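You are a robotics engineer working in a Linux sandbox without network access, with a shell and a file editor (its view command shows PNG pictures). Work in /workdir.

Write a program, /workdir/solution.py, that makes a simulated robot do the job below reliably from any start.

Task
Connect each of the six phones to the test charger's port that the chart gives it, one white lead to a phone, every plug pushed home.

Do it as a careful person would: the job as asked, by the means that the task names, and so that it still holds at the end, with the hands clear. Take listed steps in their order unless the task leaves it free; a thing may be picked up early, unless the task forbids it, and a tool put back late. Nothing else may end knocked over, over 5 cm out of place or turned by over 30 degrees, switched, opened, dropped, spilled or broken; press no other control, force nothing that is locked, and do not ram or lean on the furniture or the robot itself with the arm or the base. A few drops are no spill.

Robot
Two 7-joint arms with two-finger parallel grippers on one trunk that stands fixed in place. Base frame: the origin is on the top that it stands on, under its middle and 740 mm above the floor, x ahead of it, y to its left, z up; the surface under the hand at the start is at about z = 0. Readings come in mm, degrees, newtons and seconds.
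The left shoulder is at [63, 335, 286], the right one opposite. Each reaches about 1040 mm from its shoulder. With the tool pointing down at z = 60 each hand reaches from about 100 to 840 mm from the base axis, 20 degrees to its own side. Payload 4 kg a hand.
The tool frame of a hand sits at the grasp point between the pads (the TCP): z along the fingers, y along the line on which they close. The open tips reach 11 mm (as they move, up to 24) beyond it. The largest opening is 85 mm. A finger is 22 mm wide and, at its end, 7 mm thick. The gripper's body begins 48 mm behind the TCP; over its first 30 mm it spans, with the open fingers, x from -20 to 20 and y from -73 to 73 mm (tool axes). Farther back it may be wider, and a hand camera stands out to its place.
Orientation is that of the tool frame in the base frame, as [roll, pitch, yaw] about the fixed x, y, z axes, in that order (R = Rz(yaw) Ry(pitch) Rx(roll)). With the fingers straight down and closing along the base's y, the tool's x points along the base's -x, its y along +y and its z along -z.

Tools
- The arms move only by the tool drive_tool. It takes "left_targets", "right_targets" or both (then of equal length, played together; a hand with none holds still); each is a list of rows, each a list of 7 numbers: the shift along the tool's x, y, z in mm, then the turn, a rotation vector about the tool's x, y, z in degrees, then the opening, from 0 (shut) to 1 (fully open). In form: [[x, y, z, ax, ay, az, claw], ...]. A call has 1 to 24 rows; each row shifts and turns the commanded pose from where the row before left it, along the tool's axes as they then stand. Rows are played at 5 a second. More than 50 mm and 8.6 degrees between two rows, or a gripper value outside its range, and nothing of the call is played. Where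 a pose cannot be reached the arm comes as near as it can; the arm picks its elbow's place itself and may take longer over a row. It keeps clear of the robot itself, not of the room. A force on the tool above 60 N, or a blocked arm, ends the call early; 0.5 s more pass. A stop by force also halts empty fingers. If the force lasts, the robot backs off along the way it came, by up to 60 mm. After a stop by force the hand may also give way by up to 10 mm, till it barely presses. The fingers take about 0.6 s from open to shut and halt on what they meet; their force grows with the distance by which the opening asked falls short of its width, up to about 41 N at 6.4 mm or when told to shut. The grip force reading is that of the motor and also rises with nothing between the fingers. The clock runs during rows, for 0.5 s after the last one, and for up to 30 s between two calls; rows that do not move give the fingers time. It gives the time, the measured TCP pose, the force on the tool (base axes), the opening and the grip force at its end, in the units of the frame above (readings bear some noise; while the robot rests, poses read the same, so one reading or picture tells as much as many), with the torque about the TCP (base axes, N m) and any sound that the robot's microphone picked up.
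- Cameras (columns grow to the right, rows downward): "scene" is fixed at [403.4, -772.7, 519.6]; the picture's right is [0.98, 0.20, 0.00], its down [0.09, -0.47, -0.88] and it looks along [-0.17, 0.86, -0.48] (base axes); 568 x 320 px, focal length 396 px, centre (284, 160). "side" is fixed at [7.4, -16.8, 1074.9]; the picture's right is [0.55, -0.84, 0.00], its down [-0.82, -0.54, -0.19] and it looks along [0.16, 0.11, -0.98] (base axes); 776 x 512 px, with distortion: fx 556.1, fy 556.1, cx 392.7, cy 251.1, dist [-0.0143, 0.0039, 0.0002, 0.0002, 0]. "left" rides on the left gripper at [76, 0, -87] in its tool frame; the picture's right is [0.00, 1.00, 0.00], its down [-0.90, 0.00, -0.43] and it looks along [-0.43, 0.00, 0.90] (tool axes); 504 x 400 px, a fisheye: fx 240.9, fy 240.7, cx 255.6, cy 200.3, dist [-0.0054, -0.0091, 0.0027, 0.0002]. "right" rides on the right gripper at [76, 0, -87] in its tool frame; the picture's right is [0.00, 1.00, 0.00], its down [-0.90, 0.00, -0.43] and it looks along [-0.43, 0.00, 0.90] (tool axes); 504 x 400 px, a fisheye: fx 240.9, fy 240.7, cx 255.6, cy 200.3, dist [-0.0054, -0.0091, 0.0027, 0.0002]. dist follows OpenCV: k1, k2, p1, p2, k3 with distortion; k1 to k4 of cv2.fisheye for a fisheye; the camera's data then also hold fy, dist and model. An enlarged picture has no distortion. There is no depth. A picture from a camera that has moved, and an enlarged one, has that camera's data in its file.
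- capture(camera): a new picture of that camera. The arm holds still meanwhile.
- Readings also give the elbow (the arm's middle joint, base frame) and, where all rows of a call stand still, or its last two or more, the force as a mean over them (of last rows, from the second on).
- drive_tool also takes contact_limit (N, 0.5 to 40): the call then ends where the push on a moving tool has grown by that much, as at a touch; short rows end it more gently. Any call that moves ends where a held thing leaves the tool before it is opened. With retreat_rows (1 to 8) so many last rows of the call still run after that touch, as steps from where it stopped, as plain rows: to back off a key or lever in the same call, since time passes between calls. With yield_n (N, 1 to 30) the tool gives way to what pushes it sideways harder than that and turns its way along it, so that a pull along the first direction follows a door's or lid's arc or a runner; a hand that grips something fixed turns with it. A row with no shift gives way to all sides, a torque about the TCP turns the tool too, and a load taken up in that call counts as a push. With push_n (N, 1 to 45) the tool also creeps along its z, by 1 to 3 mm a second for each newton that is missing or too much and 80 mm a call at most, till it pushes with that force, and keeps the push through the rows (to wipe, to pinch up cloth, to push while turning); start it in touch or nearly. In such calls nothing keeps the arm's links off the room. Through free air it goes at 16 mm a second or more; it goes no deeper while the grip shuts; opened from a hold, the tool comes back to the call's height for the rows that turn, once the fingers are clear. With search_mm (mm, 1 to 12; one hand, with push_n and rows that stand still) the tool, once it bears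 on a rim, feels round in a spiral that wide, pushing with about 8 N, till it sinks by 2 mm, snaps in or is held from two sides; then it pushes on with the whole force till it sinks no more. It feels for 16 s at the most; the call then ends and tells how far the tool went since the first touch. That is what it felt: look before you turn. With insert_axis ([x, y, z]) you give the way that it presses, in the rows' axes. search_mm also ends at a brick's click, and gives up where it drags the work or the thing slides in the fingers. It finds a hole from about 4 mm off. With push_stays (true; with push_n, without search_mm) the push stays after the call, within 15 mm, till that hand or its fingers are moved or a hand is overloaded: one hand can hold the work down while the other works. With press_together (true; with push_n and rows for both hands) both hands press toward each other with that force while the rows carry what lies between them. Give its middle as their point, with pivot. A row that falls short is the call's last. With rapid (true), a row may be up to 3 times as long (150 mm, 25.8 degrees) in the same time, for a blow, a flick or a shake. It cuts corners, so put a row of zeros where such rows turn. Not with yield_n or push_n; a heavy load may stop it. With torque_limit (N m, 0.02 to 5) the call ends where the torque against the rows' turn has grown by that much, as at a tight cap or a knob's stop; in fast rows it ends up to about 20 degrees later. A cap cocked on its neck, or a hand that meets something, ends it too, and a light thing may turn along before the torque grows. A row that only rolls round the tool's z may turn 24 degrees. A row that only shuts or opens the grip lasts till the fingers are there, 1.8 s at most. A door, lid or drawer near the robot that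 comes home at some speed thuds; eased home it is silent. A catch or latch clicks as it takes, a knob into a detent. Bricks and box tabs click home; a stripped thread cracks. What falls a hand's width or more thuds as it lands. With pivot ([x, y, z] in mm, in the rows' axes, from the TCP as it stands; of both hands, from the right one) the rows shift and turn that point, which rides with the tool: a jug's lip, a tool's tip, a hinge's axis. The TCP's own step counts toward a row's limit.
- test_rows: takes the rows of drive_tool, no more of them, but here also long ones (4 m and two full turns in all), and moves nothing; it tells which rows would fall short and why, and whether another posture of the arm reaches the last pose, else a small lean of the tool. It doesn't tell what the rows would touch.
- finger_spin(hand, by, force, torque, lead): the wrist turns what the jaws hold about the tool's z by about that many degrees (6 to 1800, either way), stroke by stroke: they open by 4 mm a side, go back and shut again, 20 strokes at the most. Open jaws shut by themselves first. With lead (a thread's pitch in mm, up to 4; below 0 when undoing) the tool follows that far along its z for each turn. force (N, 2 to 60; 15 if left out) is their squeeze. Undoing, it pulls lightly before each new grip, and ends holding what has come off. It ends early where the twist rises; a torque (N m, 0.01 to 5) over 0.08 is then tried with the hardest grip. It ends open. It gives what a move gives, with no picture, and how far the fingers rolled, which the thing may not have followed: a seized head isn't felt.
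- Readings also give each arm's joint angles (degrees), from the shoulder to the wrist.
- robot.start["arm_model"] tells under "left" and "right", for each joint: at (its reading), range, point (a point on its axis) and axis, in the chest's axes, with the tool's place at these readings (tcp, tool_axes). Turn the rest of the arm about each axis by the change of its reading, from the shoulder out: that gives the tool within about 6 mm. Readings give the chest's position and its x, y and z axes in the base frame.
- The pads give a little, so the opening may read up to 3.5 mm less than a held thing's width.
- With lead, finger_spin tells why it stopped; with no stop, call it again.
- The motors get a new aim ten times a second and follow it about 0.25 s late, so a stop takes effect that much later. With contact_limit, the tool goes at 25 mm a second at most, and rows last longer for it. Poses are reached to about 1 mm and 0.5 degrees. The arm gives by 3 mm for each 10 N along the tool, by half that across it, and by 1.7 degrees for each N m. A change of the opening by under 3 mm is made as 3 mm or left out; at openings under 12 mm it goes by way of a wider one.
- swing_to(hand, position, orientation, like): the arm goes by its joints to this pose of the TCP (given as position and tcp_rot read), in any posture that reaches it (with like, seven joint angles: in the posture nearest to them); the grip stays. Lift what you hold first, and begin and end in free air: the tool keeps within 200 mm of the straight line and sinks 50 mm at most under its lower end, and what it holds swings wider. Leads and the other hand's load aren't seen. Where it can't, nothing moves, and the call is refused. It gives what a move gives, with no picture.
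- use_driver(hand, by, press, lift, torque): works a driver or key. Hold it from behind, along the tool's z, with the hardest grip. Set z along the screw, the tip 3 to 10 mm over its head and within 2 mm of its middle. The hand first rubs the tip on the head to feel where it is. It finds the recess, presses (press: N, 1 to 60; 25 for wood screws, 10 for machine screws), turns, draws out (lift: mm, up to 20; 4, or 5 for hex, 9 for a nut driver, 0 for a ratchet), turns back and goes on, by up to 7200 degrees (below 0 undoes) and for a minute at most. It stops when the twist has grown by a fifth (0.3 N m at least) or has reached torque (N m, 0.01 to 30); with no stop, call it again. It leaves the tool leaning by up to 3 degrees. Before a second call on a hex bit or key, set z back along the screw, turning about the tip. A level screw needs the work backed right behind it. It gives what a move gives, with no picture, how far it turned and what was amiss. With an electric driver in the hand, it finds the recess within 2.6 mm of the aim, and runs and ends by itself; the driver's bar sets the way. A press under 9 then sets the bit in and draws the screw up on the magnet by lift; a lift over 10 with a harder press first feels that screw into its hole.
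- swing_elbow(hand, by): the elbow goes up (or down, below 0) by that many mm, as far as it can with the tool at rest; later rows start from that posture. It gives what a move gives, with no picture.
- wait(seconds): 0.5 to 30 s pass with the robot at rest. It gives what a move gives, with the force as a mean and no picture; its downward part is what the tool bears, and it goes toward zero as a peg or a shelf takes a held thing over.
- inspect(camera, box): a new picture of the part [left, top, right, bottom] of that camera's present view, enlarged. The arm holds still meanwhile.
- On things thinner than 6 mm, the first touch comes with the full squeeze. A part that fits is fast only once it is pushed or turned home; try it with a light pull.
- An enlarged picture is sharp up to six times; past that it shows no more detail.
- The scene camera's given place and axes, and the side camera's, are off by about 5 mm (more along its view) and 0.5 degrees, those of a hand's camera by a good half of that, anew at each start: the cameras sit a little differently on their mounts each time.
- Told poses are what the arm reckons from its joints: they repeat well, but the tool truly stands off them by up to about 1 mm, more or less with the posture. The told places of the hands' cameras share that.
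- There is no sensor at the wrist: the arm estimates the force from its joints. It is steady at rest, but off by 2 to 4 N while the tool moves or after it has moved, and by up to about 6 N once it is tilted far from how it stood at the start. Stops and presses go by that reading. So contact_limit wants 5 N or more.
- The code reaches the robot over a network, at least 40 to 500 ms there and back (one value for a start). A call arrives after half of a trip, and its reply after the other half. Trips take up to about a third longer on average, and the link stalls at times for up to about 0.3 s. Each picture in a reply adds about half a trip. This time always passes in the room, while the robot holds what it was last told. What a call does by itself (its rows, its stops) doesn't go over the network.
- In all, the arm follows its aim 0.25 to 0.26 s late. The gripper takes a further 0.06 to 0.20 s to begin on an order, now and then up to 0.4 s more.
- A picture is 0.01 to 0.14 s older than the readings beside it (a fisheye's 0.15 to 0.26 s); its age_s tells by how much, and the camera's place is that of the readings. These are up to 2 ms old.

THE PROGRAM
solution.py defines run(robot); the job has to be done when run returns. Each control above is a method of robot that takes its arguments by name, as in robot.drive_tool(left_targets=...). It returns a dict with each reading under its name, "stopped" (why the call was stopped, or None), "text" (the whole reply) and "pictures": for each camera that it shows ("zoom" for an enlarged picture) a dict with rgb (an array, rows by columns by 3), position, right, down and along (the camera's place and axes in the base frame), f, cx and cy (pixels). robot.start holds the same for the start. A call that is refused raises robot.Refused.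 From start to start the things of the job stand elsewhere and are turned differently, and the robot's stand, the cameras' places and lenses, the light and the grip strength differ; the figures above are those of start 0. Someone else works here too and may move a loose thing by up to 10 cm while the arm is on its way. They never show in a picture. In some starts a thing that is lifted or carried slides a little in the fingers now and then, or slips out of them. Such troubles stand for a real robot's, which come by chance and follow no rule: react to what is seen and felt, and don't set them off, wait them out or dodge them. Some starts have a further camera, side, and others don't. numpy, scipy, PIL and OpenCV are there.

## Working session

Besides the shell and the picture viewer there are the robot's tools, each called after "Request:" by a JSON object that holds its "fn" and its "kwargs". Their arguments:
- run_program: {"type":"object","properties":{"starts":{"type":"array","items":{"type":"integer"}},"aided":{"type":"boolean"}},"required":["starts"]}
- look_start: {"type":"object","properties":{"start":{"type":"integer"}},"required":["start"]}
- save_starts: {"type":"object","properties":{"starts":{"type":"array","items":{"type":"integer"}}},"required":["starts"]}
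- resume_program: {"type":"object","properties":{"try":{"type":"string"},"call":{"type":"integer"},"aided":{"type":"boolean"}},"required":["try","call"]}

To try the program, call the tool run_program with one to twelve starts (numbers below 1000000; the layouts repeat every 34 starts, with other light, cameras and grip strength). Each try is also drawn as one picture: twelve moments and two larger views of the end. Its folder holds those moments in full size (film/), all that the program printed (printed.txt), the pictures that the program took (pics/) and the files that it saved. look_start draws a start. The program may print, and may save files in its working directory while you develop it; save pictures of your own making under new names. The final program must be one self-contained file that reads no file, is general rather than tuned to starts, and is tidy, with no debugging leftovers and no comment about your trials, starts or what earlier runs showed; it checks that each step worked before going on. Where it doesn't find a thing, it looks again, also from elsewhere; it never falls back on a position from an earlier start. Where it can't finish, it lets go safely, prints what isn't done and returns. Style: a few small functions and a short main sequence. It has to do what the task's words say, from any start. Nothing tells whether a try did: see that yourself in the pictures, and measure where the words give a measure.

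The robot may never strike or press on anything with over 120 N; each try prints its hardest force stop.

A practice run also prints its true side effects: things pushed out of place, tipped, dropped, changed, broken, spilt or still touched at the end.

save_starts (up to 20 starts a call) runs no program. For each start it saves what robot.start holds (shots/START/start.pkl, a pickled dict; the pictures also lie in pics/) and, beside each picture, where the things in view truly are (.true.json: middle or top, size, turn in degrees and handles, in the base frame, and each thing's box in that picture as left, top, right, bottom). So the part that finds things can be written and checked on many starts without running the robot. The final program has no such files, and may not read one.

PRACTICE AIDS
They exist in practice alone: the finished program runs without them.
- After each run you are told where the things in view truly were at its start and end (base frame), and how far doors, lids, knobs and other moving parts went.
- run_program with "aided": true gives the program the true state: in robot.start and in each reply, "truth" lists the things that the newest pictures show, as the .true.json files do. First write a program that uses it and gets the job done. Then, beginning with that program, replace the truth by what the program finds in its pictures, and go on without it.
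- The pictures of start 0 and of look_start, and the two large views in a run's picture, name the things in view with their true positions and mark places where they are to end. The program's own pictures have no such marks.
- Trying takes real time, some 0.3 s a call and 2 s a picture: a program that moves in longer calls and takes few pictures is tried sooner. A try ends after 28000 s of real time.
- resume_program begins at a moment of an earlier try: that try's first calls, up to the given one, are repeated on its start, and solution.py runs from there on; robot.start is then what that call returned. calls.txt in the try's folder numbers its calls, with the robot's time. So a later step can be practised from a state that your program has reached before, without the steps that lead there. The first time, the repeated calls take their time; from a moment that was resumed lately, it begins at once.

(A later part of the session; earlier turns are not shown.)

```bash
cd /workdir && cat src/10_head.py src/15_pose.py src/40_robot.py
```

```text
"""Connects each phone to the charger port that the chart gives it.

A lead lies flat, but its plugs go in upright.  So the right hand takes a plug
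across its front and passes it to the left hand, which takes it from behind and
plugs it in.  The lead's other plug is caught while it hangs from the left hand.

Lengths are in mm and angles in degrees.  Poses are 4 x 4 matrices.  A plug's
frame lies in the middle of its body, with z toward its tip and y across its width.
"""
import warnings

import cv2
import numpy as np
from scipy.optimize import linear_sum_assignment
from scipy.spatial.transform import Rotation

warnings.filterwarnings("ignore", "Gimbal lock")

LEFT, RIGHT = "left", "right"

# Offsets from the middle of their row, from left to right, which is from port 1 to port 6.
PORTS, PHONES, COLUMNS = (pitch * np.linspace(2.5, -2.5, 6) for pitch in (42, 80, 67.5))
CHARGER_TOP, PHONE_TOP = 38.5, 146.5


# ---------------------------------------------------------------- poses

def shift(x=0, y=0, z=0):
    matrix = np.eye(4)
    matrix[:3, 3] = x, y, z
    return matrix


def turn(axes, *angles):
    matrix = np.eye(4)
    matrix[:3, :3] = Rotation.from_euler(axes, angles if len(angles) > 1 else angles[0], degrees=True).as_matrix()
    return matrix


def pose(x, y, z, yaw, pitch=0):
    """A hand with its camera's side toward the bearing yaw, its fingers tilted from straight down toward that side."""
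    return shift(x, y, z) @ turn("ZYX", yaw, -pitch, 180)


def steps(start, goals, stride=40):
    """Poses in straight lines from start through the goals, near enough together for one row each."""
    path = []
    for goal in goals:
        way = goal[:3, 3] - start[:3, 3]
        twist = Rotation.from_matrix(start[:3, :3].T @ goal[:3, :3]).as_rotvec()
        count = int(np.ceil(max(np.linalg.norm(way) / stride, np.degrees(np.linalg.norm(twist)) / 7, 1e-3)))
        for part in np.arange(1, count + 1) / count:
            path.append(shift(*way * part) @ start)
            path[-1][:3, :3] = start[:3, :3] @ Rotation.from_rotvec(twist * part).as_matrix()
        start = goal
    return path


def grid(*ranges):
    return np.stack(np.meshgrid(*ranges, indexing="ij"), -1).reshape(-1, len(ranges)).astype(float)


def above(place, height):
    return shift(z=height) @ place


# ---------------------------------------------------------------- the robot

PARKED = {LEFT: pose(520, 335, 520, 0, 45), RIGHT: pose(420, -335, 420, 0, 20)}


class Trouble(Exception):
    """A step did not work."""


class Bench:
    """The robot, its newest readings, and what it has found on the bench."""

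    def __init__(self, robot):
        self.robot, self.readings = robot, robot.start
        self.left, self.right = Arm(self, LEFT), Arm(self, RIGHT)
        self.phones = np.array([400, max(self.left.tool[1, 3] - 380, 0), 0])  # as near as the walls can be
        self.charger = self.pairs = None

    def call(self, control, may_stop=False, **arguments):
        reply = getattr(self.robot, control)(**arguments)
        if "left_position" in reply:
            self.readings = reply
        if reply["stopped"] and not may_stop:
            raise Trouble(reply["stopped"])
        return reply

    def drive(self, paths, **options):
        """Plays paths of equal length, given by arm."""
        rows = {f"{arm.side}_targets": arm.rows(path) for arm, path in paths.items()}
        for first in range(0, max(map(len, paths.values())), 24):
            reply = self.call("drive_tool", **{key: part[first:first + 24] for key, part in rows.items()}, **options)
        return reply

    def port(self, number):
        x, y, yaw = self.charger
        return shift(x, y, CHARGER_TOP) @ turn("Z", yaw) @ shift(y=PORTS[number])

    def phone(self, port):
        x, y, yaw = self.phones
        return shift(x, y, PHONE_TOP) @ turn("Z", yaw) @ shift(y=PHONES[self.pairs[port]])

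    def boxes(self):
        ports = [] if self.charger is None else [self.port(number)[:3, 3] for number in range(6)]
        return furniture(self.phones, ports)


class Arm:
    """An arm with its hand and camera."""

    def __init__(self, bench, side):
        self.bench, self.side, self.claw = bench, side, 1.0
        camera = np.eye(4)
        camera[:3] = np.column_stack([bench.readings["pictures"][side][key] for key in ("right", "down", "along", "position")])
        self.mount = np.linalg.solve(self.tool, camera)

    def read(self, name):
        return np.array(self.bench.readings[f"{self.side}_{name}"])

    @property
    def tool(self):
        return shift(*self.read("position")) @ turn("xyz", *self.read("tcp_rot"))

    @property
    def holds(self):
        return self.claw == 0 and self.read("opening") > 5

    def rows(self, path):
        moves = [np.linalg.solve(start, end) for start, end in zip([self.tool] + path, path)]
        return [[*move[:3, 3].tolist(), *Rotation.from_matrix(move[:3, :3]).as_rotvec(degrees=True).tolist(), self.claw]
                for move in moves]

    def drive(self, *goals, stride=40, **options):
        return self.bench.drive({self: steps(self.tool, goals, stride)}, **options)

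    def set_claw(self, claw):
        self.claw = claw
        self.bench.drive({self: [self.tool] * 2})

    @property
    def other(self):
        return self.bench.left if self.side == RIGHT else self.bench.right

    def planner(self):
        others = obstacle(self.other.side, self.other.read("joint angles"))
        return Planner(self.side, self.read("joint angles"), self.bench.boxes(), others)

    def swing(self, *goals):
        """Goes to the first goal, in a posture from which the rest can be reached in straight lines."""
        for rank in range(5):
            route = self.planner().route(goals, rank)
            if not route:
                break
            _, _, places, axes = chain(self.side, np.array(route))
            places[-1], axes[-1] = goals[0][:3, 3], goals[0][:3, :3]
            try:
                for place, angles, joints in zip(places, Rotation.from_matrix(axes).as_euler("xyz", degrees=True), route):
                    self.bench.call("swing_to", hand=self.side, position=place.tolist(), orientation=angles.tolist(),
                                    like=joints.tolist())
                return
            except self.bench.robot.Refused:
                continue
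        raise Trouble(f"the {self.side} arm has no way to {goals[0][:3, 3].round()}")

    def park(self):
        if not np.allclose(self.tool, PARKED[self.side], atol=5):
            self.swing(PARKED[self.side])

    def look(self, box=None):
        reply = self.bench.call("inspect", camera=self.side, box=box) if box else self.bench.call("capture", camera=self.side)
        return View(reply["pictures"]["zoom" if box else self.side], self.tool @ self.mount)
```

```bash
cd /workdir && cat src/50_job.py
```

```text
# ---------------------------------------------------------------- the job

LANE = 265  # the x of the free strip before the charger, where the hands meet
AJAR = 0.38  # an opening that leaves some room on either side of a plug
ACROSS = shift(14, 0, 20) @ turn("YZ", -90, 180)  # a plug's frame in a hand that holds it across its front
BEHIND = 23  # how far behind a plug's middle the left hand takes it
SEATED = 12  # how high a plug's middle stands over its socket when it is home
FINGERS = [196, 160, 316, 280]  # the part of a hand camera's picture that shows what lies between the fingers


def calibrate(arm):
    arm.set_claw(0)
    error, fit = camera_error(arm.look([196, 195, 316, 315]), arm.tool)
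    note("calibrate", arm.side, error, fit)
    if fit > 3.5:
        arm.mount = shift(*error) @ arm.mount
    arm.set_claw(1)


def survey(bench):
    """Finds the phones, the charger, and which phone the chart gives each port."""
    bench.left.park()
    calibrate(bench.left)
    y = 100
    for attempt, other in enumerate((100, 0, 200, 250, 50)):
        bench.right.swing(pose(330, y, 300, 180, -42))
        if attempt == 0:
            calibrate(bench.right)
        view = bench.right.look()
        phones, phones_fit, colours = find_phones(view)
        chart_fit, chart = find_chart(view, phones)
        charger, charger_fit = find_charger(view, phones - [100, 0, 0])
        note("survey", phones, phones_fit, chart_fit, charger, charger_fit)
        middle = min(phones[1], 250)
        if abs(middle - y) < 60 and phones_fit > 1.3 and chart_fit > 0.6 and charger_fit > 1.1:
            bench.phones, bench.charger, bench.pairs = phones, charger, pair_up(chart, colours)
            return
        y = middle if abs(middle - y) >= 60 else other
    raise Trouble("the phones, the chart and the charger were not all found")


def loose_plugs(bench, view, reach):
    """The plugs that lie on the table near the middle of a view."""
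    x, y = view.position[:2]
    return find_plugs(view, shift(z=4), ((max(x - reach, 20), min(x + reach, bench.phones[0] + 30)), (y - reach, y + reach)))


def lift_path(arm, plug, ahead=14, flip=0, tilt=0, skew=0):
    """Down to a plug and up with it.  The grip lies ahead of its middle; flip and skew turn the hand, tilt leans it."""
    grip = (shift(*plug[:2]) @ pose(0, 0, 0, plug[2] + 180) @ shift(-ahead) @ turn("ZY", flip + skew, tilt)
            @ shift(11 * np.sign(tilt), 0, -24.3))
    inward = np.clip([LANE, SHOULDER[arm.side][1] * 0.4 + 115] - grip[:2, 3], -120, 120)
    return [above(grip, 60), grip, above(grip, 100), within_reach(arm.side, shift(*inward, 380) @ grip)]


def pick(arm, plug, *style):
    """Lifts a lead clear of the table by one of its plugs."""
    arm.set_claw(AJAR)
    arm.swing(*lift_path(arm, plug, *style))
    near = [other for other in loose_plugs(arm.bench, arm.look(), 150) if np.linalg.norm(other[:2] - plug[:2]) < 15]
    note("pick", plug, near)
    if not near:
        raise Trouble("the plug is no longer there")
    path = lift_path(arm, near[0], *style)
    arm.drive(path[0], above(path[1], 15))
    arm.drive(path[1], stride=8)
    close_on_plug(arm)
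    arm.drive(*path[2:])


def close_on_plug(arm):
    arm.set_claw(0)
    note("closed", arm.side, arm.read("opening"))
    if not 6 < arm.read("opening") < 15:
        raise Trouble(f"the {arm.side} hand did not get the plug")


def lay_path(arm, style):
    """Lays a hanging lead down where the right hand can take it, with its cord trailing behind the plug."""
    down = lift_path(arm, [235, -60, 90], *style[:3])[1]
    return [within_reach(arm.side, shift(0, -200, 390) @ down), shift(0, -50, 40) @ down, above(down, 2), above(down, 100)]


def fetch(arm, plug, style):
    pick(arm, plug, *style)
    path = lay_path(arm, style)
    arm.swing(*path)
    arm.drive(*path[1:-1])
    arm.set_claw(AJAR)
    arm.drive(path[-1])


def easiest(arm, plugs, styles):
    """The plug and the style of grip that leave the arm most room, or None."""
    planner = arm.planner()
    ways = [(min(planner.starts(lift_path(arm, plug, *style))[1], default=np.inf) + np.abs(style[2:]).sum(), plug, style)
            for style in styles for plug in plugs]
    cost, *way = min(ways, key=lambda way: way[0], default=[np.inf])
    return way if cost < np.inf else None


def take_lead(bench):
    """Leaves a lead hanging from the right hand, which holds one plug across its front."""
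    left, right, y = bench.left, bench.right, bench.phones[1]
    for arm, spot in ((right, pose(230, y - 190, 220, -90)), (right, pose(230, min(y + 190, 260), 220, 90)),
                      (left, pose(280, y + 190, 260, 0))):
        arm.other.park()
        arm.set_claw(1)
        arm.swing(spot)
        plugs = loose_plugs(bench, arm.look(), 300)
        note("plugs", arm.side, plugs)
        if arm is right and (way := easiest(right, plugs, [()])):
            return pick(right, way[0])
        for carrier in (arm, arm.other) if plugs else ():
            carrier.other.park()
            styles = [(*style, skew) for style in grid([0], [0, 180], [0, 20, -20, 35, -35])
                      if len(carrier.planner().starts(lay_path(carrier, style))[0]) for skew in (0, 35, -35)]
            if way := easiest(carrier, plugs, styles):
                fetch(carrier, *way)
                return take_lead(bench)
    raise Trouble("no lead was found")


def take_over(bench, plug, *then):
    """The left hand takes the plug that the right hand holds, from behind; the cord slips in between its fingers."""
    left, right = bench.left, bench.right
    left.swing(plug @ shift(25, 0, -70 - BEHIND), plug @ shift(z=-BEHIND), *then)
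    left.set_claw(0.42)
    seen, fit = locate_plug([left.look(FINGERS), right.look(FINGERS)], plug, (7, 10, 7))
    note("held by right", (np.linalg.inv(plug) @ seen)[:3, 3], fit)
    if fit > 0.3:
        plug = seen
    left.drive(*[plug @ shift(x, 0, z - BEHIND) for x, z in ((25, -70), (25, -20), (12, -6), (0, 0))], stride=20)
    close_on_plug(left)
    right.set_claw(AJAR)


def pass_first_plug(bench):
    right = bench.right
    give = pose(LANE, 160, 455, 90, 60) @ shift(*-ACROSS[:3, 3])
    right.swing(give, give @ shift(z=-90))
    take_over(bench, right.tool @ ACROSS)
    right.drive(give @ shift(z=-90))


def seated(arm, socket, yaw):
    """The pose in which the left hand has its plug home in a socket."""
    return socket @ pose(0, 0, SEATED + BEHIND, yaw if arm.read("opening") > 10.5 else -90)


def catch_second_plug(bench, port):
    """Lets the lead hang from the left hand, and takes its lower plug with the right hand."""
    left, right = bench.left, bench.right
    home = seated(left, bench.phone(port), 0)
    spot = np.array([LANE, min(bench.phone(port)[1, 3], bench.port(port)[1, 3]) - 40, 125])
    grip = pose(*spot, 90, 90) @ shift(-14, 0, -15)
    looks = [grip @ shift(45, 60, -60), grip @ shift(10, 0, -55)]
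    right.swing(pose(LANE + 60, min(spot[1], 160) - 200, 260, 90, 90), *looks, grip, grip @ shift(z=-180))
    left.swing(within_reach(LEFT, shift(*spot - home[:3, 3]) @ home @ shift(40, 0, -345)), shift(-60, 0, 60) @ home, above(home, 30), home)
    right.claw, views = 1, []
    for look, settling in zip(looks, (4, 0.5)):
        right.drive(look)
        bench.call("wait", seconds=settling)
        views.append(right.look([156, 120, 356, 320]))
    plug, fit = locate_plug(views, pose(*spot + [0, 5, 0], 0), (18, 35, 15))
    note("hanging at", plug[:3, 3] - spot, fit, left.tool[:3, 2] * 100)
    if fit < 0.3:
        raise Trouble("the hanging plug was not seen")
    grip = shift(*plug[:3, 3] - spot) @ grip
    right.claw = AJAR
    right.drive(grip @ shift(z=-45), grip, stride=20)
    close_on_plug(right)


def plug_in(arm, socket, yaw):
    """Pushes the left hand's plug home, and lets go of it."""
    home = seated(arm, socket, yaw)
    arm.drive(above(home, 30))
    view = arm.look([214, 178, 298, 262])
    socket, fit = find_socket(view, socket, 12)
    held, held_fit = find_held(view, arm.tool, BEHIND, arm.read("opening") > 10.5)
    note("socket", socket[:3, 3], fit, "held", held[0, 3], np.degrees(held[0, 2]), held_fit)
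    if fit < 0.8:
        raise Trouble("the socket was not seen")
    home = seated(arm, socket, yaw) @ shift(z=BEHIND) @ np.linalg.inv(held)
    arm.drive(above(home, 13))
    arm.drive(above(home, 1), contact_limit=6, may_stop=True)
    note("touch", (np.linalg.inv(home) @ arm.tool)[:3, 3])
    for force in (14, 20, 26, 32):
        reply = arm.bench.drive({arm: [arm.tool] * 4}, push_n=force, may_stop=True)
        note("pushed", force, (np.linalg.inv(home) @ arm.tool)[:3, 3], "snap" in reply["text"], reply["stopped"])
        if "snap" in reply["text"]:
            break
    else:
        snap(arm)
        raise Trouble("the plug did not go home")
    arm.set_claw(AJAR)
    arm.drive(above(home, 30), within_reach(LEFT, above(home, 120)))


def plug_phone(bench, port):
    bench.left.drive(shift(-60, 0, 60) @ seated(bench.left, bench.phone(port), 0))
    plug_in(bench.left, bench.phone(port), 0)


def pass_second_plug(bench, port):
    right = bench.right
    plug = pose(*(right.tool @ [14, 0, 15, 1])[:3], 180 if right.read("opening") < 10.5 else 90)
    home = bench.port(port) @ pose(0, 0, SEATED + BEHIND, 180)
    take_over(bench, plug, above(home, 70), home)
    right.drive(right.tool @ shift(z=-180))


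def plug_charger(bench, port):
    left = bench.left
    left.drive(above(seated(left, bench.port(port), 180), 70))
    charger, fit = find_charger(left.look(), bench.charger)
    note("charger", charger, fit)
    plug_in(left, bench.port(port), 180)


def connect(bench, port):
    take_lead(bench)
    pass_first_plug(bench)
    catch_second_plug(bench, port)
    plug_phone(bench, port)
    pass_second_plug(bench, port)
    plug_charger(bench, port)
    bench.left.park()
    overview(bench)


def run(robot):
    bench = Bench(robot)
    survey(bench)
    note(save_state(bench, 0))
    for port in sorted(range(6), key=lambda port: -min(bench.port(port)[1, 3], bench.phone(port)[1, 3])):
        connect(bench, port)
```

```bash
cd /workdir && cat src/20_view.py
```

```text
# ---------------------------------------------------------------- pictures

class View:
    """A hand camera's picture, sampled at points of the base frame."""

    def __init__(self, picture, camera):
        self.picture, self.position, self.axes = picture, camera[:3, 3], camera[:3, :3]
        self.colour = np.log(picture["rgb"].astype(np.float32) + 8)
        self.grey = self.colour.mean(2)
        self.white = self.colour[..., 0] - self.colour[..., 2] + 0.3 * self.grey  # as against the blue table

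    def pixel(self, points):
        picture = self.picture
        x, y, z = np.moveaxis((points - self.position) @ self.axes, -1, 0)
        if picture.get("model") == "fisheye":
            radius = np.hypot(x, y) + 1e-9
            angle = np.arctan2(radius, z)
            scale = angle * np.polyval([*picture["dist"][::-1], 1], angle ** 2) / radius
        else:
            scale = 1 / np.maximum(z, 1e-3)
        return np.stack([picture["cx"] + picture["f"] * x * scale,
                         picture["cy"] + picture.get("fy", picture["f"]) * y * scale], -1)

    def sample(self, image, points):
        """The image's values at a two-dimensional array of points."""
        return cv2.remap(image, self.pixel(points).astype(np.float32), None, cv2.INTER_LINEAR,
                         borderMode=cv2.BORDER_REPLICATE)

    def reader(self, image, plane=np.eye(4)):
        """A function that reads the image at a thing's points, for many places (x, y, turn) of it on a plane."""
        def read(places, points):
            x, y, turn = places.T[:, :, None]
            flat = x + 1j * y + np.exp(1j * np.radians(turn)) * (points[:, 0] + 1j * points[:, 1])
            spots = np.stack(np.broadcast_arrays(flat.real, flat.imag, points[:, 2]), -1)
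            return self.sample(image, spots @ plane[:3, :3].T + plane[:3, 3])
        return read


def best_fit(score, guess, spans, counts):
    """The parameters near a guess that score highest, by ever finer grids, and their score."""
    guess, spans, counts = (np.array(value, float) for value in (guess, spans, counts))
    for _ in range(4):
        trials = guess + grid(*(np.linspace(-span, span, 2 * int(count) + 1) for span, count in zip(spans, counts)))
        scores = np.concatenate([score(part) for part in np.array_split(trials, len(trials) // 4000 + 1)])
        guess, spans, counts = trials[scores.argmax()], spans / np.maximum(counts, 1), np.minimum(counts, 3)
    return guess, scores.max()


def contrast(first, second, enough=0.5):
    return np.minimum(np.linalg.norm(first - second, axis=-1), enough).mean(1)


def find_phones(view):
    """The place of the row of phones, how well it fits, and the phones' colours from left to right."""
    read = view.reader(view.colour)

    def score(places):
        face = lambda across, height: read(places, grid([-4.5], PHONES + across, [height + 1.5]))
        middle = face(0, 125)
        edges = sum(contrast(middle, face(*spot)) for spot in ((38, 125), (-38, 125), (0, 158), (0, 84), (0, 101)))
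        flaws = sum(contrast(middle, face(*spot)) for spot in ((27, 125), (-27, 125), (15, 138), (0, 70), (0, 50)))
        return edges - flaws

    place, fit = best_fit(score, [450, 200, 0], [90, 300, 6], [18, 75, 2])
    return place, fit, np.median(read(place[None], grid([-4.5], PHONES, range(114, 136, 3))).reshape(6, -1, 3), 1)


def find_chart(view, phones):
    """How well the chart behind the phones fits, and its colours from port 1 on."""
    read = view.reader(view.colour)

    def row(places, across, height):
        return read(places, grid([0.62 * height], COLUMNS + across, [154 + height]))

    def score(places):
        middle, paper = row(places, 0, 0), np.maximum(row(places, 21, 0), row(places, -21, 0))
        words = np.mean([paper - row(places, across, -30) for across in (-12, -4, 4, 12)], (0, 3))
        flaws = sum(contrast(middle, row(places, *spot)) for spot in ((8, 13), (-8, 13), (8, -13), (-8, -13)))
        return 2 * contrast(middle, paper) + 2 * np.minimum(words.min(1), 0.2) - flaws - contrast(paper, row(places, 0, -50))

    place, fit = best_fit(score, phones + [135, 0, 0], [50, 110, 9], [12, 28, 5])
    return fit, np.median([row(place[None], across, height)[0] for across in (-5, 5) for height in (-10, 0, 10)], 0)


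def find_charger(view, guess):
    """The place of the charger's row of ports, and how well it fits."""
    read = view.reader(view.grey)

    def score(places):
        def darker(ahead, across):
            return np.minimum(light - read(places, grid(ahead, across, [CHARGER_TOP])), 0.4).mean(1)

        blank = read(places, grid([-28, 0, 14], np.r_[PORTS + 21, -126], [CHARGER_TOP]))
        light = blank.mean(1, keepdims=True)
        return (darker([0], PORTS) + darker([-22], PORTS) + darker([-39], PORTS) + darker([37], PORTS)
                + darker([-15, 15], [-141, 141]) - 4 * blank.std(1))

    return best_fit(score, guess, [70, 100, 21], [23, 25, 10])


def pair_up(chart, phones):
    """For each port, the number from the left of the phone that has its colour."""
    chart, phones = (colours - colours.mean(0) for colours in (chart, phones))
    return linear_sum_assignment(((chart[:, None] - phones) ** 2).sum(2))[1]


def camera_error(view, tool):
    """How far a hand's camera stands off its told place (tool axes), from the light strips of its shut fingers."""
    def band(across, along):
        return grid([11], np.r_[across, np.negative(across)], along)

    length = np.arange(-10, 11, 4)
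    edges = [(band([3.2], length), band([8.5], length)), (band([1.4], length), band([0.2], length)),
             (band([5.0], length), band([6.2], length)), (band([2, 3], [-11.5]), band([2, 3], [-12.9])),
             (band([0], [22.3]), band([0], [20.9])), (band([3.2], [-9, 18]), band([3.2], [-15, -17]))]
    grey = cv2.GaussianBlur(view.grey, (0, 0), 2)

    def score(errors):
        level = lambda points: view.sample(grey, (points - errors[:, None]) @ tool[:3, :3].T + tool[:3, 3]).mean(1)
        return sum(np.minimum(level(light) - level(dark), 0.8) for light, dark in edges)

    return best_fit(score, [0, 0, 0], [7, 6, 8], [14, 12, 10])


def find_plugs(view, plane, ranges, turns=(0, 180), width=13):
    """The plugs within ranges (x, y) of a plane, as rows of x, y, the turn of the tip, and the fit; the best first."""
    read = view.reader(view.white, plane)
    outline = grid(np.arange(-31, 28, 2), np.arange(-11, 12, 2), [0])
    half = np.select([outline[:, 0] > end for end in (19, 12, -12, -19)], [-1, width / 3, width / 2, 2.7], 1.75)
    shape = np.clip((half - abs(outline[:, 1])) / 2 + 0.5, 0, 1)
    shape = (shape - shape.mean()) / np.linalg.norm(shape - shape.mean())

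    def score(places):
        seen = read(places, outline)
        return seen @ shape / np.sqrt(seen.var(1) * len(shape) + 0.3)

    xs, ys = (np.arange(low, high, 2) for low, high in ranges)
    spots = grid(xs, ys, [0])
    image = read(grid(xs, [0], [0]), grid([0], ys, [0]))
    blobs = cv2.GaussianBlur(image, (0, 0), 2) - cv2.GaussianBlur(image, (0, 0), 6)
    peaks = np.flatnonzero((blobs == cv2.dilate(blobs, np.ones((13, 13)))) & (blobs > 0.08))
    plugs = []
    for peak in peaks[np.argsort(-blobs.flat[peaks])][:24]:
        place, fit = best_fit(score, spots[peak] + [0, 0, turns[0]], [8, 8, turns[1]], [3, 3, turns[1] // 12])
        if fit > 0.77 and all(np.linalg.norm(place[:2] - other[:2]) > 10 for other in plugs):
            plugs.append(np.r_[place, fit])
    return sorted(plugs, key=lambda plug: -plug[3])


def find_socket(view, socket, span):
    """The pose of the socket near a guess, and how well it fits: a dark slot in a lighter rim."""
    read = view.reader(cv2.GaussianBlur(view.grey, (0, 0), 1), socket)
    length, ends = np.linspace(-3.6, 3.6, 5), [-0.7, 0.7]

    def score(places):
        level = lambda across, along: read(places, grid(across, along, [0])).mean(1)
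        sides = [level([sign * 2.05], length) - level([sign * 1.2], length) for sign in (-1, 1)]
        sides += [level(ends, [sign * 5.0]) - level(ends, [sign * 4.1]) for sign in (-1, 1)]
        return np.mean(sides, 0) + np.min(sides, 0)

    (x, y, _), fit = best_fit(score, [0, 0, 0], [span, span, 0], [4 * span, 4 * span, 0])
    return socket @ shift(x, y), fit


def outline(view, plug):
    """A mesh of points through a plug that faces the camera, and how far the plug covers each."""
    eye = np.linalg.solve(plug, [*view.position, 1])[:3]
    across = np.cross(eye, [0, 0, 1])
    axes = np.array([np.cross(across, eye), across])
    points = grid(np.arange(-36, 24, 1.5), np.arange(-12, 13, 1.5)) @ (axes / np.linalg.norm(axes, axis=1)[:, None])
    x, y, z = np.moveaxis(points + np.linspace(-0.2, 0.2, 161)[:, None, None] * (points - eye), -1, 0)
    body = np.max([abs(x) - 3.7, abs(y) - 6.2, abs(z) - 11.7], 0)
    cord = np.maximum(np.hypot(x, y) - np.where(z > -19, 2.5, 1.75), z)
    cover = np.clip(0.5 - np.minimum(body, cord).min(0) / 2, 0, 1)
    return points @ plug[:3, :3].T + plug[:3, 3], cover.reshape(40, -1)


def locate_plug(views, plug, spans):
    """Where a plug in the air is, within spans of a guess along the guess's axes, and how well its outline fits."""
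    outlines = [(view, cv2.GaussianBlur(view.white, (0, 0), 1.5), *outline(view, plug)) for view in views]

    def score(offsets):
        fits = []
        for view, image, points, cover in outlines:
            seen = view.sample(image, points + (offsets @ plug[:3, :3].T)[:, None]).reshape(-1, *cover.shape)
            seen -= seen.mean((1, 2), keepdims=True)
            fits.append((seen * cover).sum((1, 2)) / np.sqrt(((seen ** 2).sum((1, 2)) + 0.3) * cover.var() * cover.size))
            for axis in (-1, -2):
                edges = np.diff(cover, axis=axis)
                fits.append((np.tanh(np.diff(seen, axis=axis) / 0.08) * edges).sum((1, 2)) / abs(edges).sum())
        return np.mean(fits, 0)

    offset, fit = best_fit(score, [0, 0, 0], spans, np.ceil(np.divide(spans, 2.5)))
    return plug @ shift(*offset), fit


def find_held(view, tool, depth, wide):
    """The frame in the tool of a plug that is held from behind, by the edges of its body and its tip."""
    read = view.reader(cv2.GaussianBlur(view.colour, (0, 0), 1), tool @ turn("X", 90))
    body, tip, middle, corner = (4, 1.2, 3, 5.2) if wide else (6.5, 4.1, 0.7, 2.7)

    def score(trials):
        places = np.c_[trials[:, 0], np.full(len(trials), depth), trials[:, 1]]

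        def edge(out, along, across):
            inner, outer = (read(places, grid([out + side], [along], [-across, across])) for side in (-0.3, 0.3))
            return contrast(inner, outer, 0.3)

        flaws = np.sort([edge(body, along, middle) for along in np.arange(-9, 10)], 0)[-2:].sum(0)
        return (edge(tip, 18.2, middle) - edge(tip, 18.2, corner) + edge(body, 11.7, middle) + edge(body, 11.3, corner)
                + 2 * edge(body, -11.7, middle) - flaws - (trials[:, 1] / 40) ** 2)

    (x, lean), fit = best_fit(score, [0, 0], [9, 20], [45, 20])
    return shift(x, 0, depth) @ turn("Y", -lean), fit
```

```bash
cd /workdir && cat src/30_arm.py; cat dev_tail.py; cat lg.sh; cat build.py; nproc
```

```text
# ---------------------------------------------------------------- postures

UPPER_ARM, FOREARM, HAND = 421, 314.5, 309.5
SHOULDER = {LEFT: np.array([60, 335, 286]), RIGHT: np.array([60, -335, 286])}
SENSE = {LEFT: np.array([-1, 1, 1, 1, 1, 1, 1]), RIGHT: np.array([1, 1, -1, 1, -1, 1, -1])}
JOINT_LIMITS = np.array([175, 126, 175, 145, 175, 117, 175])
JOINT_MARGINS = np.array([10, 10, 10, 2, 10, 6, 10])
# Balls (x, y, z, radius) in the tool frame that enclose the wrist, the hand and its camera.
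HAND_BALLS = np.array([[0, 0, -255, 47], [0, 0, -200, 47], [0, 0, -150, 47], [0, 0, -105, 45], [-30, 0, -100, 27],
                       [50, 0, -98, 27], [78, 0, -98, 27], [0, 45, -68, 20], [0, -45, -68, 20], [0, 0, -25, 22],
                       [0, 12, 5, 12], [0, -12, 5, 12]])


def chain(side, joints):
    """For postures in rows: the joints' places and axes, and the tool's place and axes."""
    place, axes = np.tile(SHOULDER[side], (len(joints), 1)), np.tile(np.eye(3), (len(joints), 1, 1))
    places, hinges = [], []
    for joint, length in enumerate((0, 0, UPPER_ARM, 0, FOREARM, 0, HAND)):
        hinge = np.eye(3)[2 - joint % 2] * SENSE[side][joint]
        places.append(place)
        hinges.append(axes @ hinge)
        axes = axes @ Rotation.from_rotvec(joints[:, joint, None] * hinge, degrees=True).as_matrix()
        place = place + length * axes[:, :, 2]
    return np.stack(places, 1), np.stack(hinges, 1), place, axes * [-1, -1, 1]


def postures(side, goal):
    """Joint angles that put the tool at a pose, for all the places of the elbow."""
    wrist = goal[:3, 3] - HAND * goal[:3, 2] - SHOULDER[side]
    reach = np.linalg.norm(wrist)
    if not UPPER_ARM - FOREARM < reach < UPPER_ARM + FOREARM:
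        return np.zeros((0, 7))
    along = (UPPER_ARM ** 2 + reach ** 2 - FOREARM ** 2) / (2 * reach)
    up = np.cross(np.cross(wrist, [0, 0, 1]), wrist)
    up *= np.sqrt(UPPER_ARM ** 2 - along ** 2) / np.linalg.norm(up)
    swivels = Rotation.from_rotvec(np.outer(np.arange(-88, 90, 5), wrist / reach), degrees=True)
    upper = (wrist * along / reach + swivels.apply(up)) / UPPER_ARM
    lower = (wrist - upper * UPPER_ARM) / FOREARM
    bend = np.arccos(upper[0] @ lower[0])
    hinge = np.cross(upper, lower) / np.sin(bend)
    frames = [Rotation.from_matrix(np.stack([np.cross(hinge, link), hinge, link], -1)) for link in (upper, lower)]
    last = frames[1].inv() * Rotation.from_matrix(goal[:3, :3] * [-1, -1, 1])
    angles = np.degrees(np.c_[frames[0].as_euler("ZYZ"), np.full(len(upper), bend), last.as_euler("ZYZ")])
    for first in (0, 4):
        flipped = angles.copy()
        flipped[:, first:first + 3] = angles[:, first:first + 3] * [1, -1, 1] + [180, 0, 180]
        angles = np.vstack([angles, flipped])
    angles = (angles * SENSE[side] + 180) % 360 - 180
    return angles[(abs(angles) < JOINT_LIMITS - JOINT_MARGINS).all(1)]


def follow(side, joints, goal):
    """Where postures come to when the tool takes a short step to a pose, moving the joints least."""
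    for _ in range(3):
        places, hinges, place, axes = chain(side, joints)
        error = np.c_[goal[:3, 3] - place, 1000 * Rotation.from_matrix(goal[:3, :3] @ axes.swapaxes(1, 2)).as_rotvec()]
        rates = np.concatenate([np.cross(hinges, place[:, None] - places), 1000 * hinges], 2)
        change = rates @ np.linalg.solve(rates.swapaxes(1, 2) @ rates + 10 * np.eye(6), error[..., None])
        joints = joints + np.degrees(change[..., 0])
    return joints, (np.linalg.norm(error, axis=1) < 3) & (abs(joints) < JOINT_LIMITS - JOINT_MARGINS).all(1)


def balls(side, joints):
    """For postures in rows, the middles of balls that enclose the arm; and their radii."""
    places, _, place, axes = chain(side, joints)
    links = [places[:, a] + (places[:, b] - places[:, a]) * part for a, b in ((0, 3), (3, 4)) for part in np.arange(2, 9) / 8]
    hand = place[:, None] + HAND_BALLS[:, :3] @ axes.swapaxes(1, 2)
    return np.concatenate([np.stack(links, 1), hand], 1), np.r_[np.full(len(links), 52), HAND_BALLS[:, 3]]


def base(side):
    return np.linspace(SHOULDER[side] * [1, 1, 0], SHOULDER[side], 6)


def furniture(phones, ports):
    """Boxes (lowest corner, highest corner) that the arms have to keep out of."""
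    (x, y), far = phones[:2], 3000
    return np.array([
        [[-far, -far, -far], [far, far, -20]],  # table
        [[-far, y + 475, -far], [far, far, far]],  # left wall
        [[-far, -far, -far], [-190, far, far]],  # behind the robot
        [[x + 270, -far, -far], [far, far, far]],  # front wall
        [[x + 80, y - 280, 0], [far, y + 280, 150]], [[x + 150, y - 280, 0], [far, y + 280, 275]],  # chart
        [[x + 20, -far, 0], [far, y - 280, 130]],  # bottles and cards
        [[x - 6, y - 235, 0], [x + 6, y + 235, PHONE_TOP]], [[x - 18, y - 245, 0], [x + 18, y + 245, 45]],  # rack
        [[-100, -28, 0], [85, 28, 75]], [[-100, -30, 0], [10, 30, 1100]],  # the camera's pole
        *([port - [35, 31, CHARGER_TOP], port + [35, 31, 0]] for port in ports)])


class Planner:
    """Finds ways for an arm that keep it out of boxes, and away from the other arm's balls (x, y, z, radius)."""

    def __init__(self, side, joints, boxes, others):
        self.side, self.joints, self.boxes, self.others = side, joints, boxes, others

    def gaps(self, joints):
        middles, radii = balls(self.side, joints)
        outside = np.maximum(self.boxes[:, 0] - middles[:, :, None], middles[:, :, None] - self.boxes[:, 1])
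        apart = np.linalg.norm(middles[:, :, None] - self.others[:, :3], axis=3) - self.others[:, 3]
        trunk = np.concatenate([middles[:, :4], np.tile(base(self.side), (len(joints), 1, 1))], 1)
        own = np.linalg.norm(middles[:, -12:, None] - trunk[:, None], axis=3).min(2) - 50 - radii[-12:]
        return np.c_[own, np.linalg.norm(np.maximum(outside, 0), axis=3).min(2) - radii, apart.min(2) - radii]

    def starts(self, goals):
        """Postures for the first goal from which the tool can go straight on through the rest, and their costs."""
        starts = ends = postures(self.side, goals[0])
        costs = np.zeros(len(starts))
        for step in steps(goals[0], goals):
            if not len(starts):
                break
            ends, reached = follow(self.side, ends, step)
            gaps = self.gaps(ends)[:, :-8]  # the hands themselves may meet
            costs = np.maximum(costs, crowding(gaps) + 2 * np.maximum(abs(ends) - JOINT_LIMITS + 25, 0).sum(1))
            starts, ends, costs = (part[reached & (gaps.min(1) > 0)] for part in (starts, ends, costs))
        return starts, costs

    def swing_costs(self, vias, ends):
        """The costs of swings by the joints through one posture to another, for those in rows."""
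        here, there = chain(self.side, self.joints[None])[2], chain(self.side, ends)[2]
        costs = 0
        for part in np.linspace(0.05, 0.95, 19):
            between = vias + (self.joints - vias) * max(1 - 2 * part, 0) + (ends - vias) * max(2 * part - 1, 0)
            tools = chain(self.side, between)[2]
            astray = np.linalg.norm(tools - here - (there - here) * part, axis=1)
            sunk = np.maximum(np.minimum(here, there) - tools, 0)[:, 2]
            costs += (crowding(self.gaps(between)) + (astray / 40) ** 2 + (sunk / 15) ** 2) / 8
        return costs + (abs(vias - self.joints).max(1) + abs(ends - vias).max(1)) / 5

    def route(self, goals, rank):
        """Postures to swing through to the first goal, by the best way or one of a lower rank; or none."""
        ends, costs = self.starts(goals)
        if not len(ends):
            return []
        costs += abs(ends[:, 0:6:2]).sum(1) / 4 - chain(self.side, ends)[0][:, 3, 2] / 5
        end = ends[np.argsort(costs + np.minimum(self.swing_costs((self.joints + ends) / 2, ends), 200))[3 * rank % len(ends)]]
        detours = np.random.default_rng(rank).normal(size=(150, 7)) * np.linspace(0, 40, 150)[:, None]
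        vias = np.clip((self.joints + end) / 2 + detours, 3 - JOINT_LIMITS, JOINT_LIMITS - 3)
        best = np.argmin(self.swing_costs(vias, end[None]) + 15 * detours.any(1))
        if best or rank:
            return self.stages(self.joints, vias[best]) + self.stages(vias[best], end)
        return self.stages(self.joints, end)

    def stages(self, start, end):
        """Cuts a swing into parts, each of which keeps the tool near a straight line."""
        tools = chain(self.side, np.linspace(start, end, 13))[2]
        astray = np.linalg.norm(tools - np.linspace(tools[0], tools[-1], 13), axis=1).max()
        if astray < 160 and tools[:, 2].min() > tools[[0, -1], 2].min() - 35:
            return [end]
        return self.stages(start, (start + end) / 2) + self.stages((start + end) / 2, end)


def crowding(gaps):
    return 60 * np.exp(-gaps / 20).sum(1)


def obstacle(side, joints):
    """Balls (x, y, z, radius) that enclose an arm and its base."""
    middles, radii = balls(side, joints[None])
    return np.c_[np.vstack([middles[0], base(side)]), np.r_[radii, [48] * 6]]


def within_reach(side, goal):
    """The goal, with the hand leaning out from the shoulder if it is far away."""
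    wrist = goal[:3, 3] - HAND * goal[:3, 2] - SHOULDER[side]
    bearing, lean = np.degrees(np.arctan2(wrist[1], wrist[0])), np.clip((np.linalg.norm(wrist) - 600) / 5, 0, 30)
    return shift(*goal[:3, 3]) @ turn("ZYZ", bearing, -lean, -bearing) @ shift(*-goal[:3, 3]) @ goal


# ---- dev only
import traceback, pickle, time, os
np.set_printoptions(precision=1, suppress=True, linewidth=200)
LOG = open('log.txt', 'w', buffering=1); CLOCK = [0, 0]; T0 = time.time(); REC = []
def fmt(a):
    if isinstance(a, (float, np.floating)): return f'{a:.2f}'
    if isinstance(a, np.ndarray): return '[' + ' '.join(f'{v:.1f}' if abs(v) > 1.5 else f'{v:.2f}' for v in a.ravel()) + ']'
    if isinstance(a, (list, tuple)): return '(' + ' '.join(map(fmt, a)) + ')'
    return str(a)
def note(*a): LOG.write(f'{CLOCK[1]:3d} {CLOCK[0]:5.0f} ' + ' '.join(map(fmt, a)) + '\n')
def snap(arm):
    if SNAPS: arm.look([206, 180, 306, 280])
def overview(bench):
    if SNAPS and 'side' in bench.robot.start['pictures']: bench.robot.capture(camera='side')
class Proxy:
    def __init__(s, r): s.r = r; s.start = r.start; s.Refused = r.Refused
    def __getattr__(s, name):
        def f(**k):
            CLOCK[1] += 1
            try: r = getattr(s.r, name)(**k)
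            except s.Refused as e:
                note('  REFUSED', name, str(e)[:60], *([np.array(REC[-1][k['hand']+'_joint angles']) if REC and 'left_position' in REC[-1] else '', np.array(k['like']), np.array(k['position'])] if 'like' in k else [])); CLOCK[1] -= 1; raise
            CLOCK[0] = r.get('clock', CLOCK[0])
            REC.append(dict(n=CLOCK[1], name=name, args=k, real=time.time() - T0, **{a: b for a, b in r.items() if a not in ('pictures', 'arm_model')}))
            heard = [l for l in r['text'].split('\n') if 'heard' in l]
            if r['stopped'] and not ('contact_limit' in k or 'push_n' in k) or heard: note('  !', name, r['stopped'] if 'push_n' not in k else '', *heard)
            if name == 'swing_to':
                d = abs(np.array(r[k['hand'] + '_joint angles']) - k['like']).max()
                if d > 30: note('  swing off like', d, np.array(k['like']), np.array(r[k['hand'] + '_joint angles']))
            if CLOCK[1] % 10 == 0: pickle.dump(REC, open('rec.pkl', 'wb'))
            return r
        return f
def save_state(bench, tag):
    pickle.dump(dict(phones=bench.phones, charger=bench.charger, pairs=bench.pairs, mounts=(bench.left.mount, bench.right.mount)), open('state.pkl', 'wb'))
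def resumed(robot, path, claws=(0, 0)):
    st = pickle.load(open(path, 'rb'))
    robot.start = dict(robot.start, pictures=pickle.load(open('/workdir/shots/0/start.pkl', 'rb'))['pictures'])
    b = Bench(robot); b.phones, b.charger, b.pairs = st['phones'], st['charger'], st['pairs']
    b.left.mount, b.right.mount = st['mounts']; b.left.claw, b.right.claw = claws
    return b
_run = run
def run(robot):
    p = Proxy(robot)
    try: (DEV or _run)(p)
    except Exception: note(traceback.format_exc(limit=-4))
    note('END real', time.time() - T0); pickle.dump(REC, open('rec.pkl', 'wb'))
# lg.sh run [first_line] : compact log
grep -v -E "^    |^  File|Traceback|^$" /workdir/runs/$1/log.txt | tail -n +${2:-1} | sed 's/it sank and bears again, or is held from two sides/sank/; s/; the commanded pose is now the measured one//; s/stopped in row/row/; s/<run_path>.//; s/drive_tool //' | cut -c1-${3:-150}
import sys,glob,re
code=''.join(open(f).read() for f in sorted(glob.glob('/workdir/src/*.py')))
if sys.argv[1]=='final':
    code=''.join(l for l in code.splitlines(True) if not re.match(r'\s*(note|snap|overview)\(',l))
else:
    code+=f'\nSNAPS={"nosnap" not in sys.argv};DEV=None\n'+open('/workdir/dev_tail.py').read()
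    for a in sys.argv[2:]:
        if a.endswith('.py'): code+=open(a).read()
compile(code,'s','exec');open('/workdir/solution.py','w').write(code);print(len(code.splitlines()),'lines')
2
```

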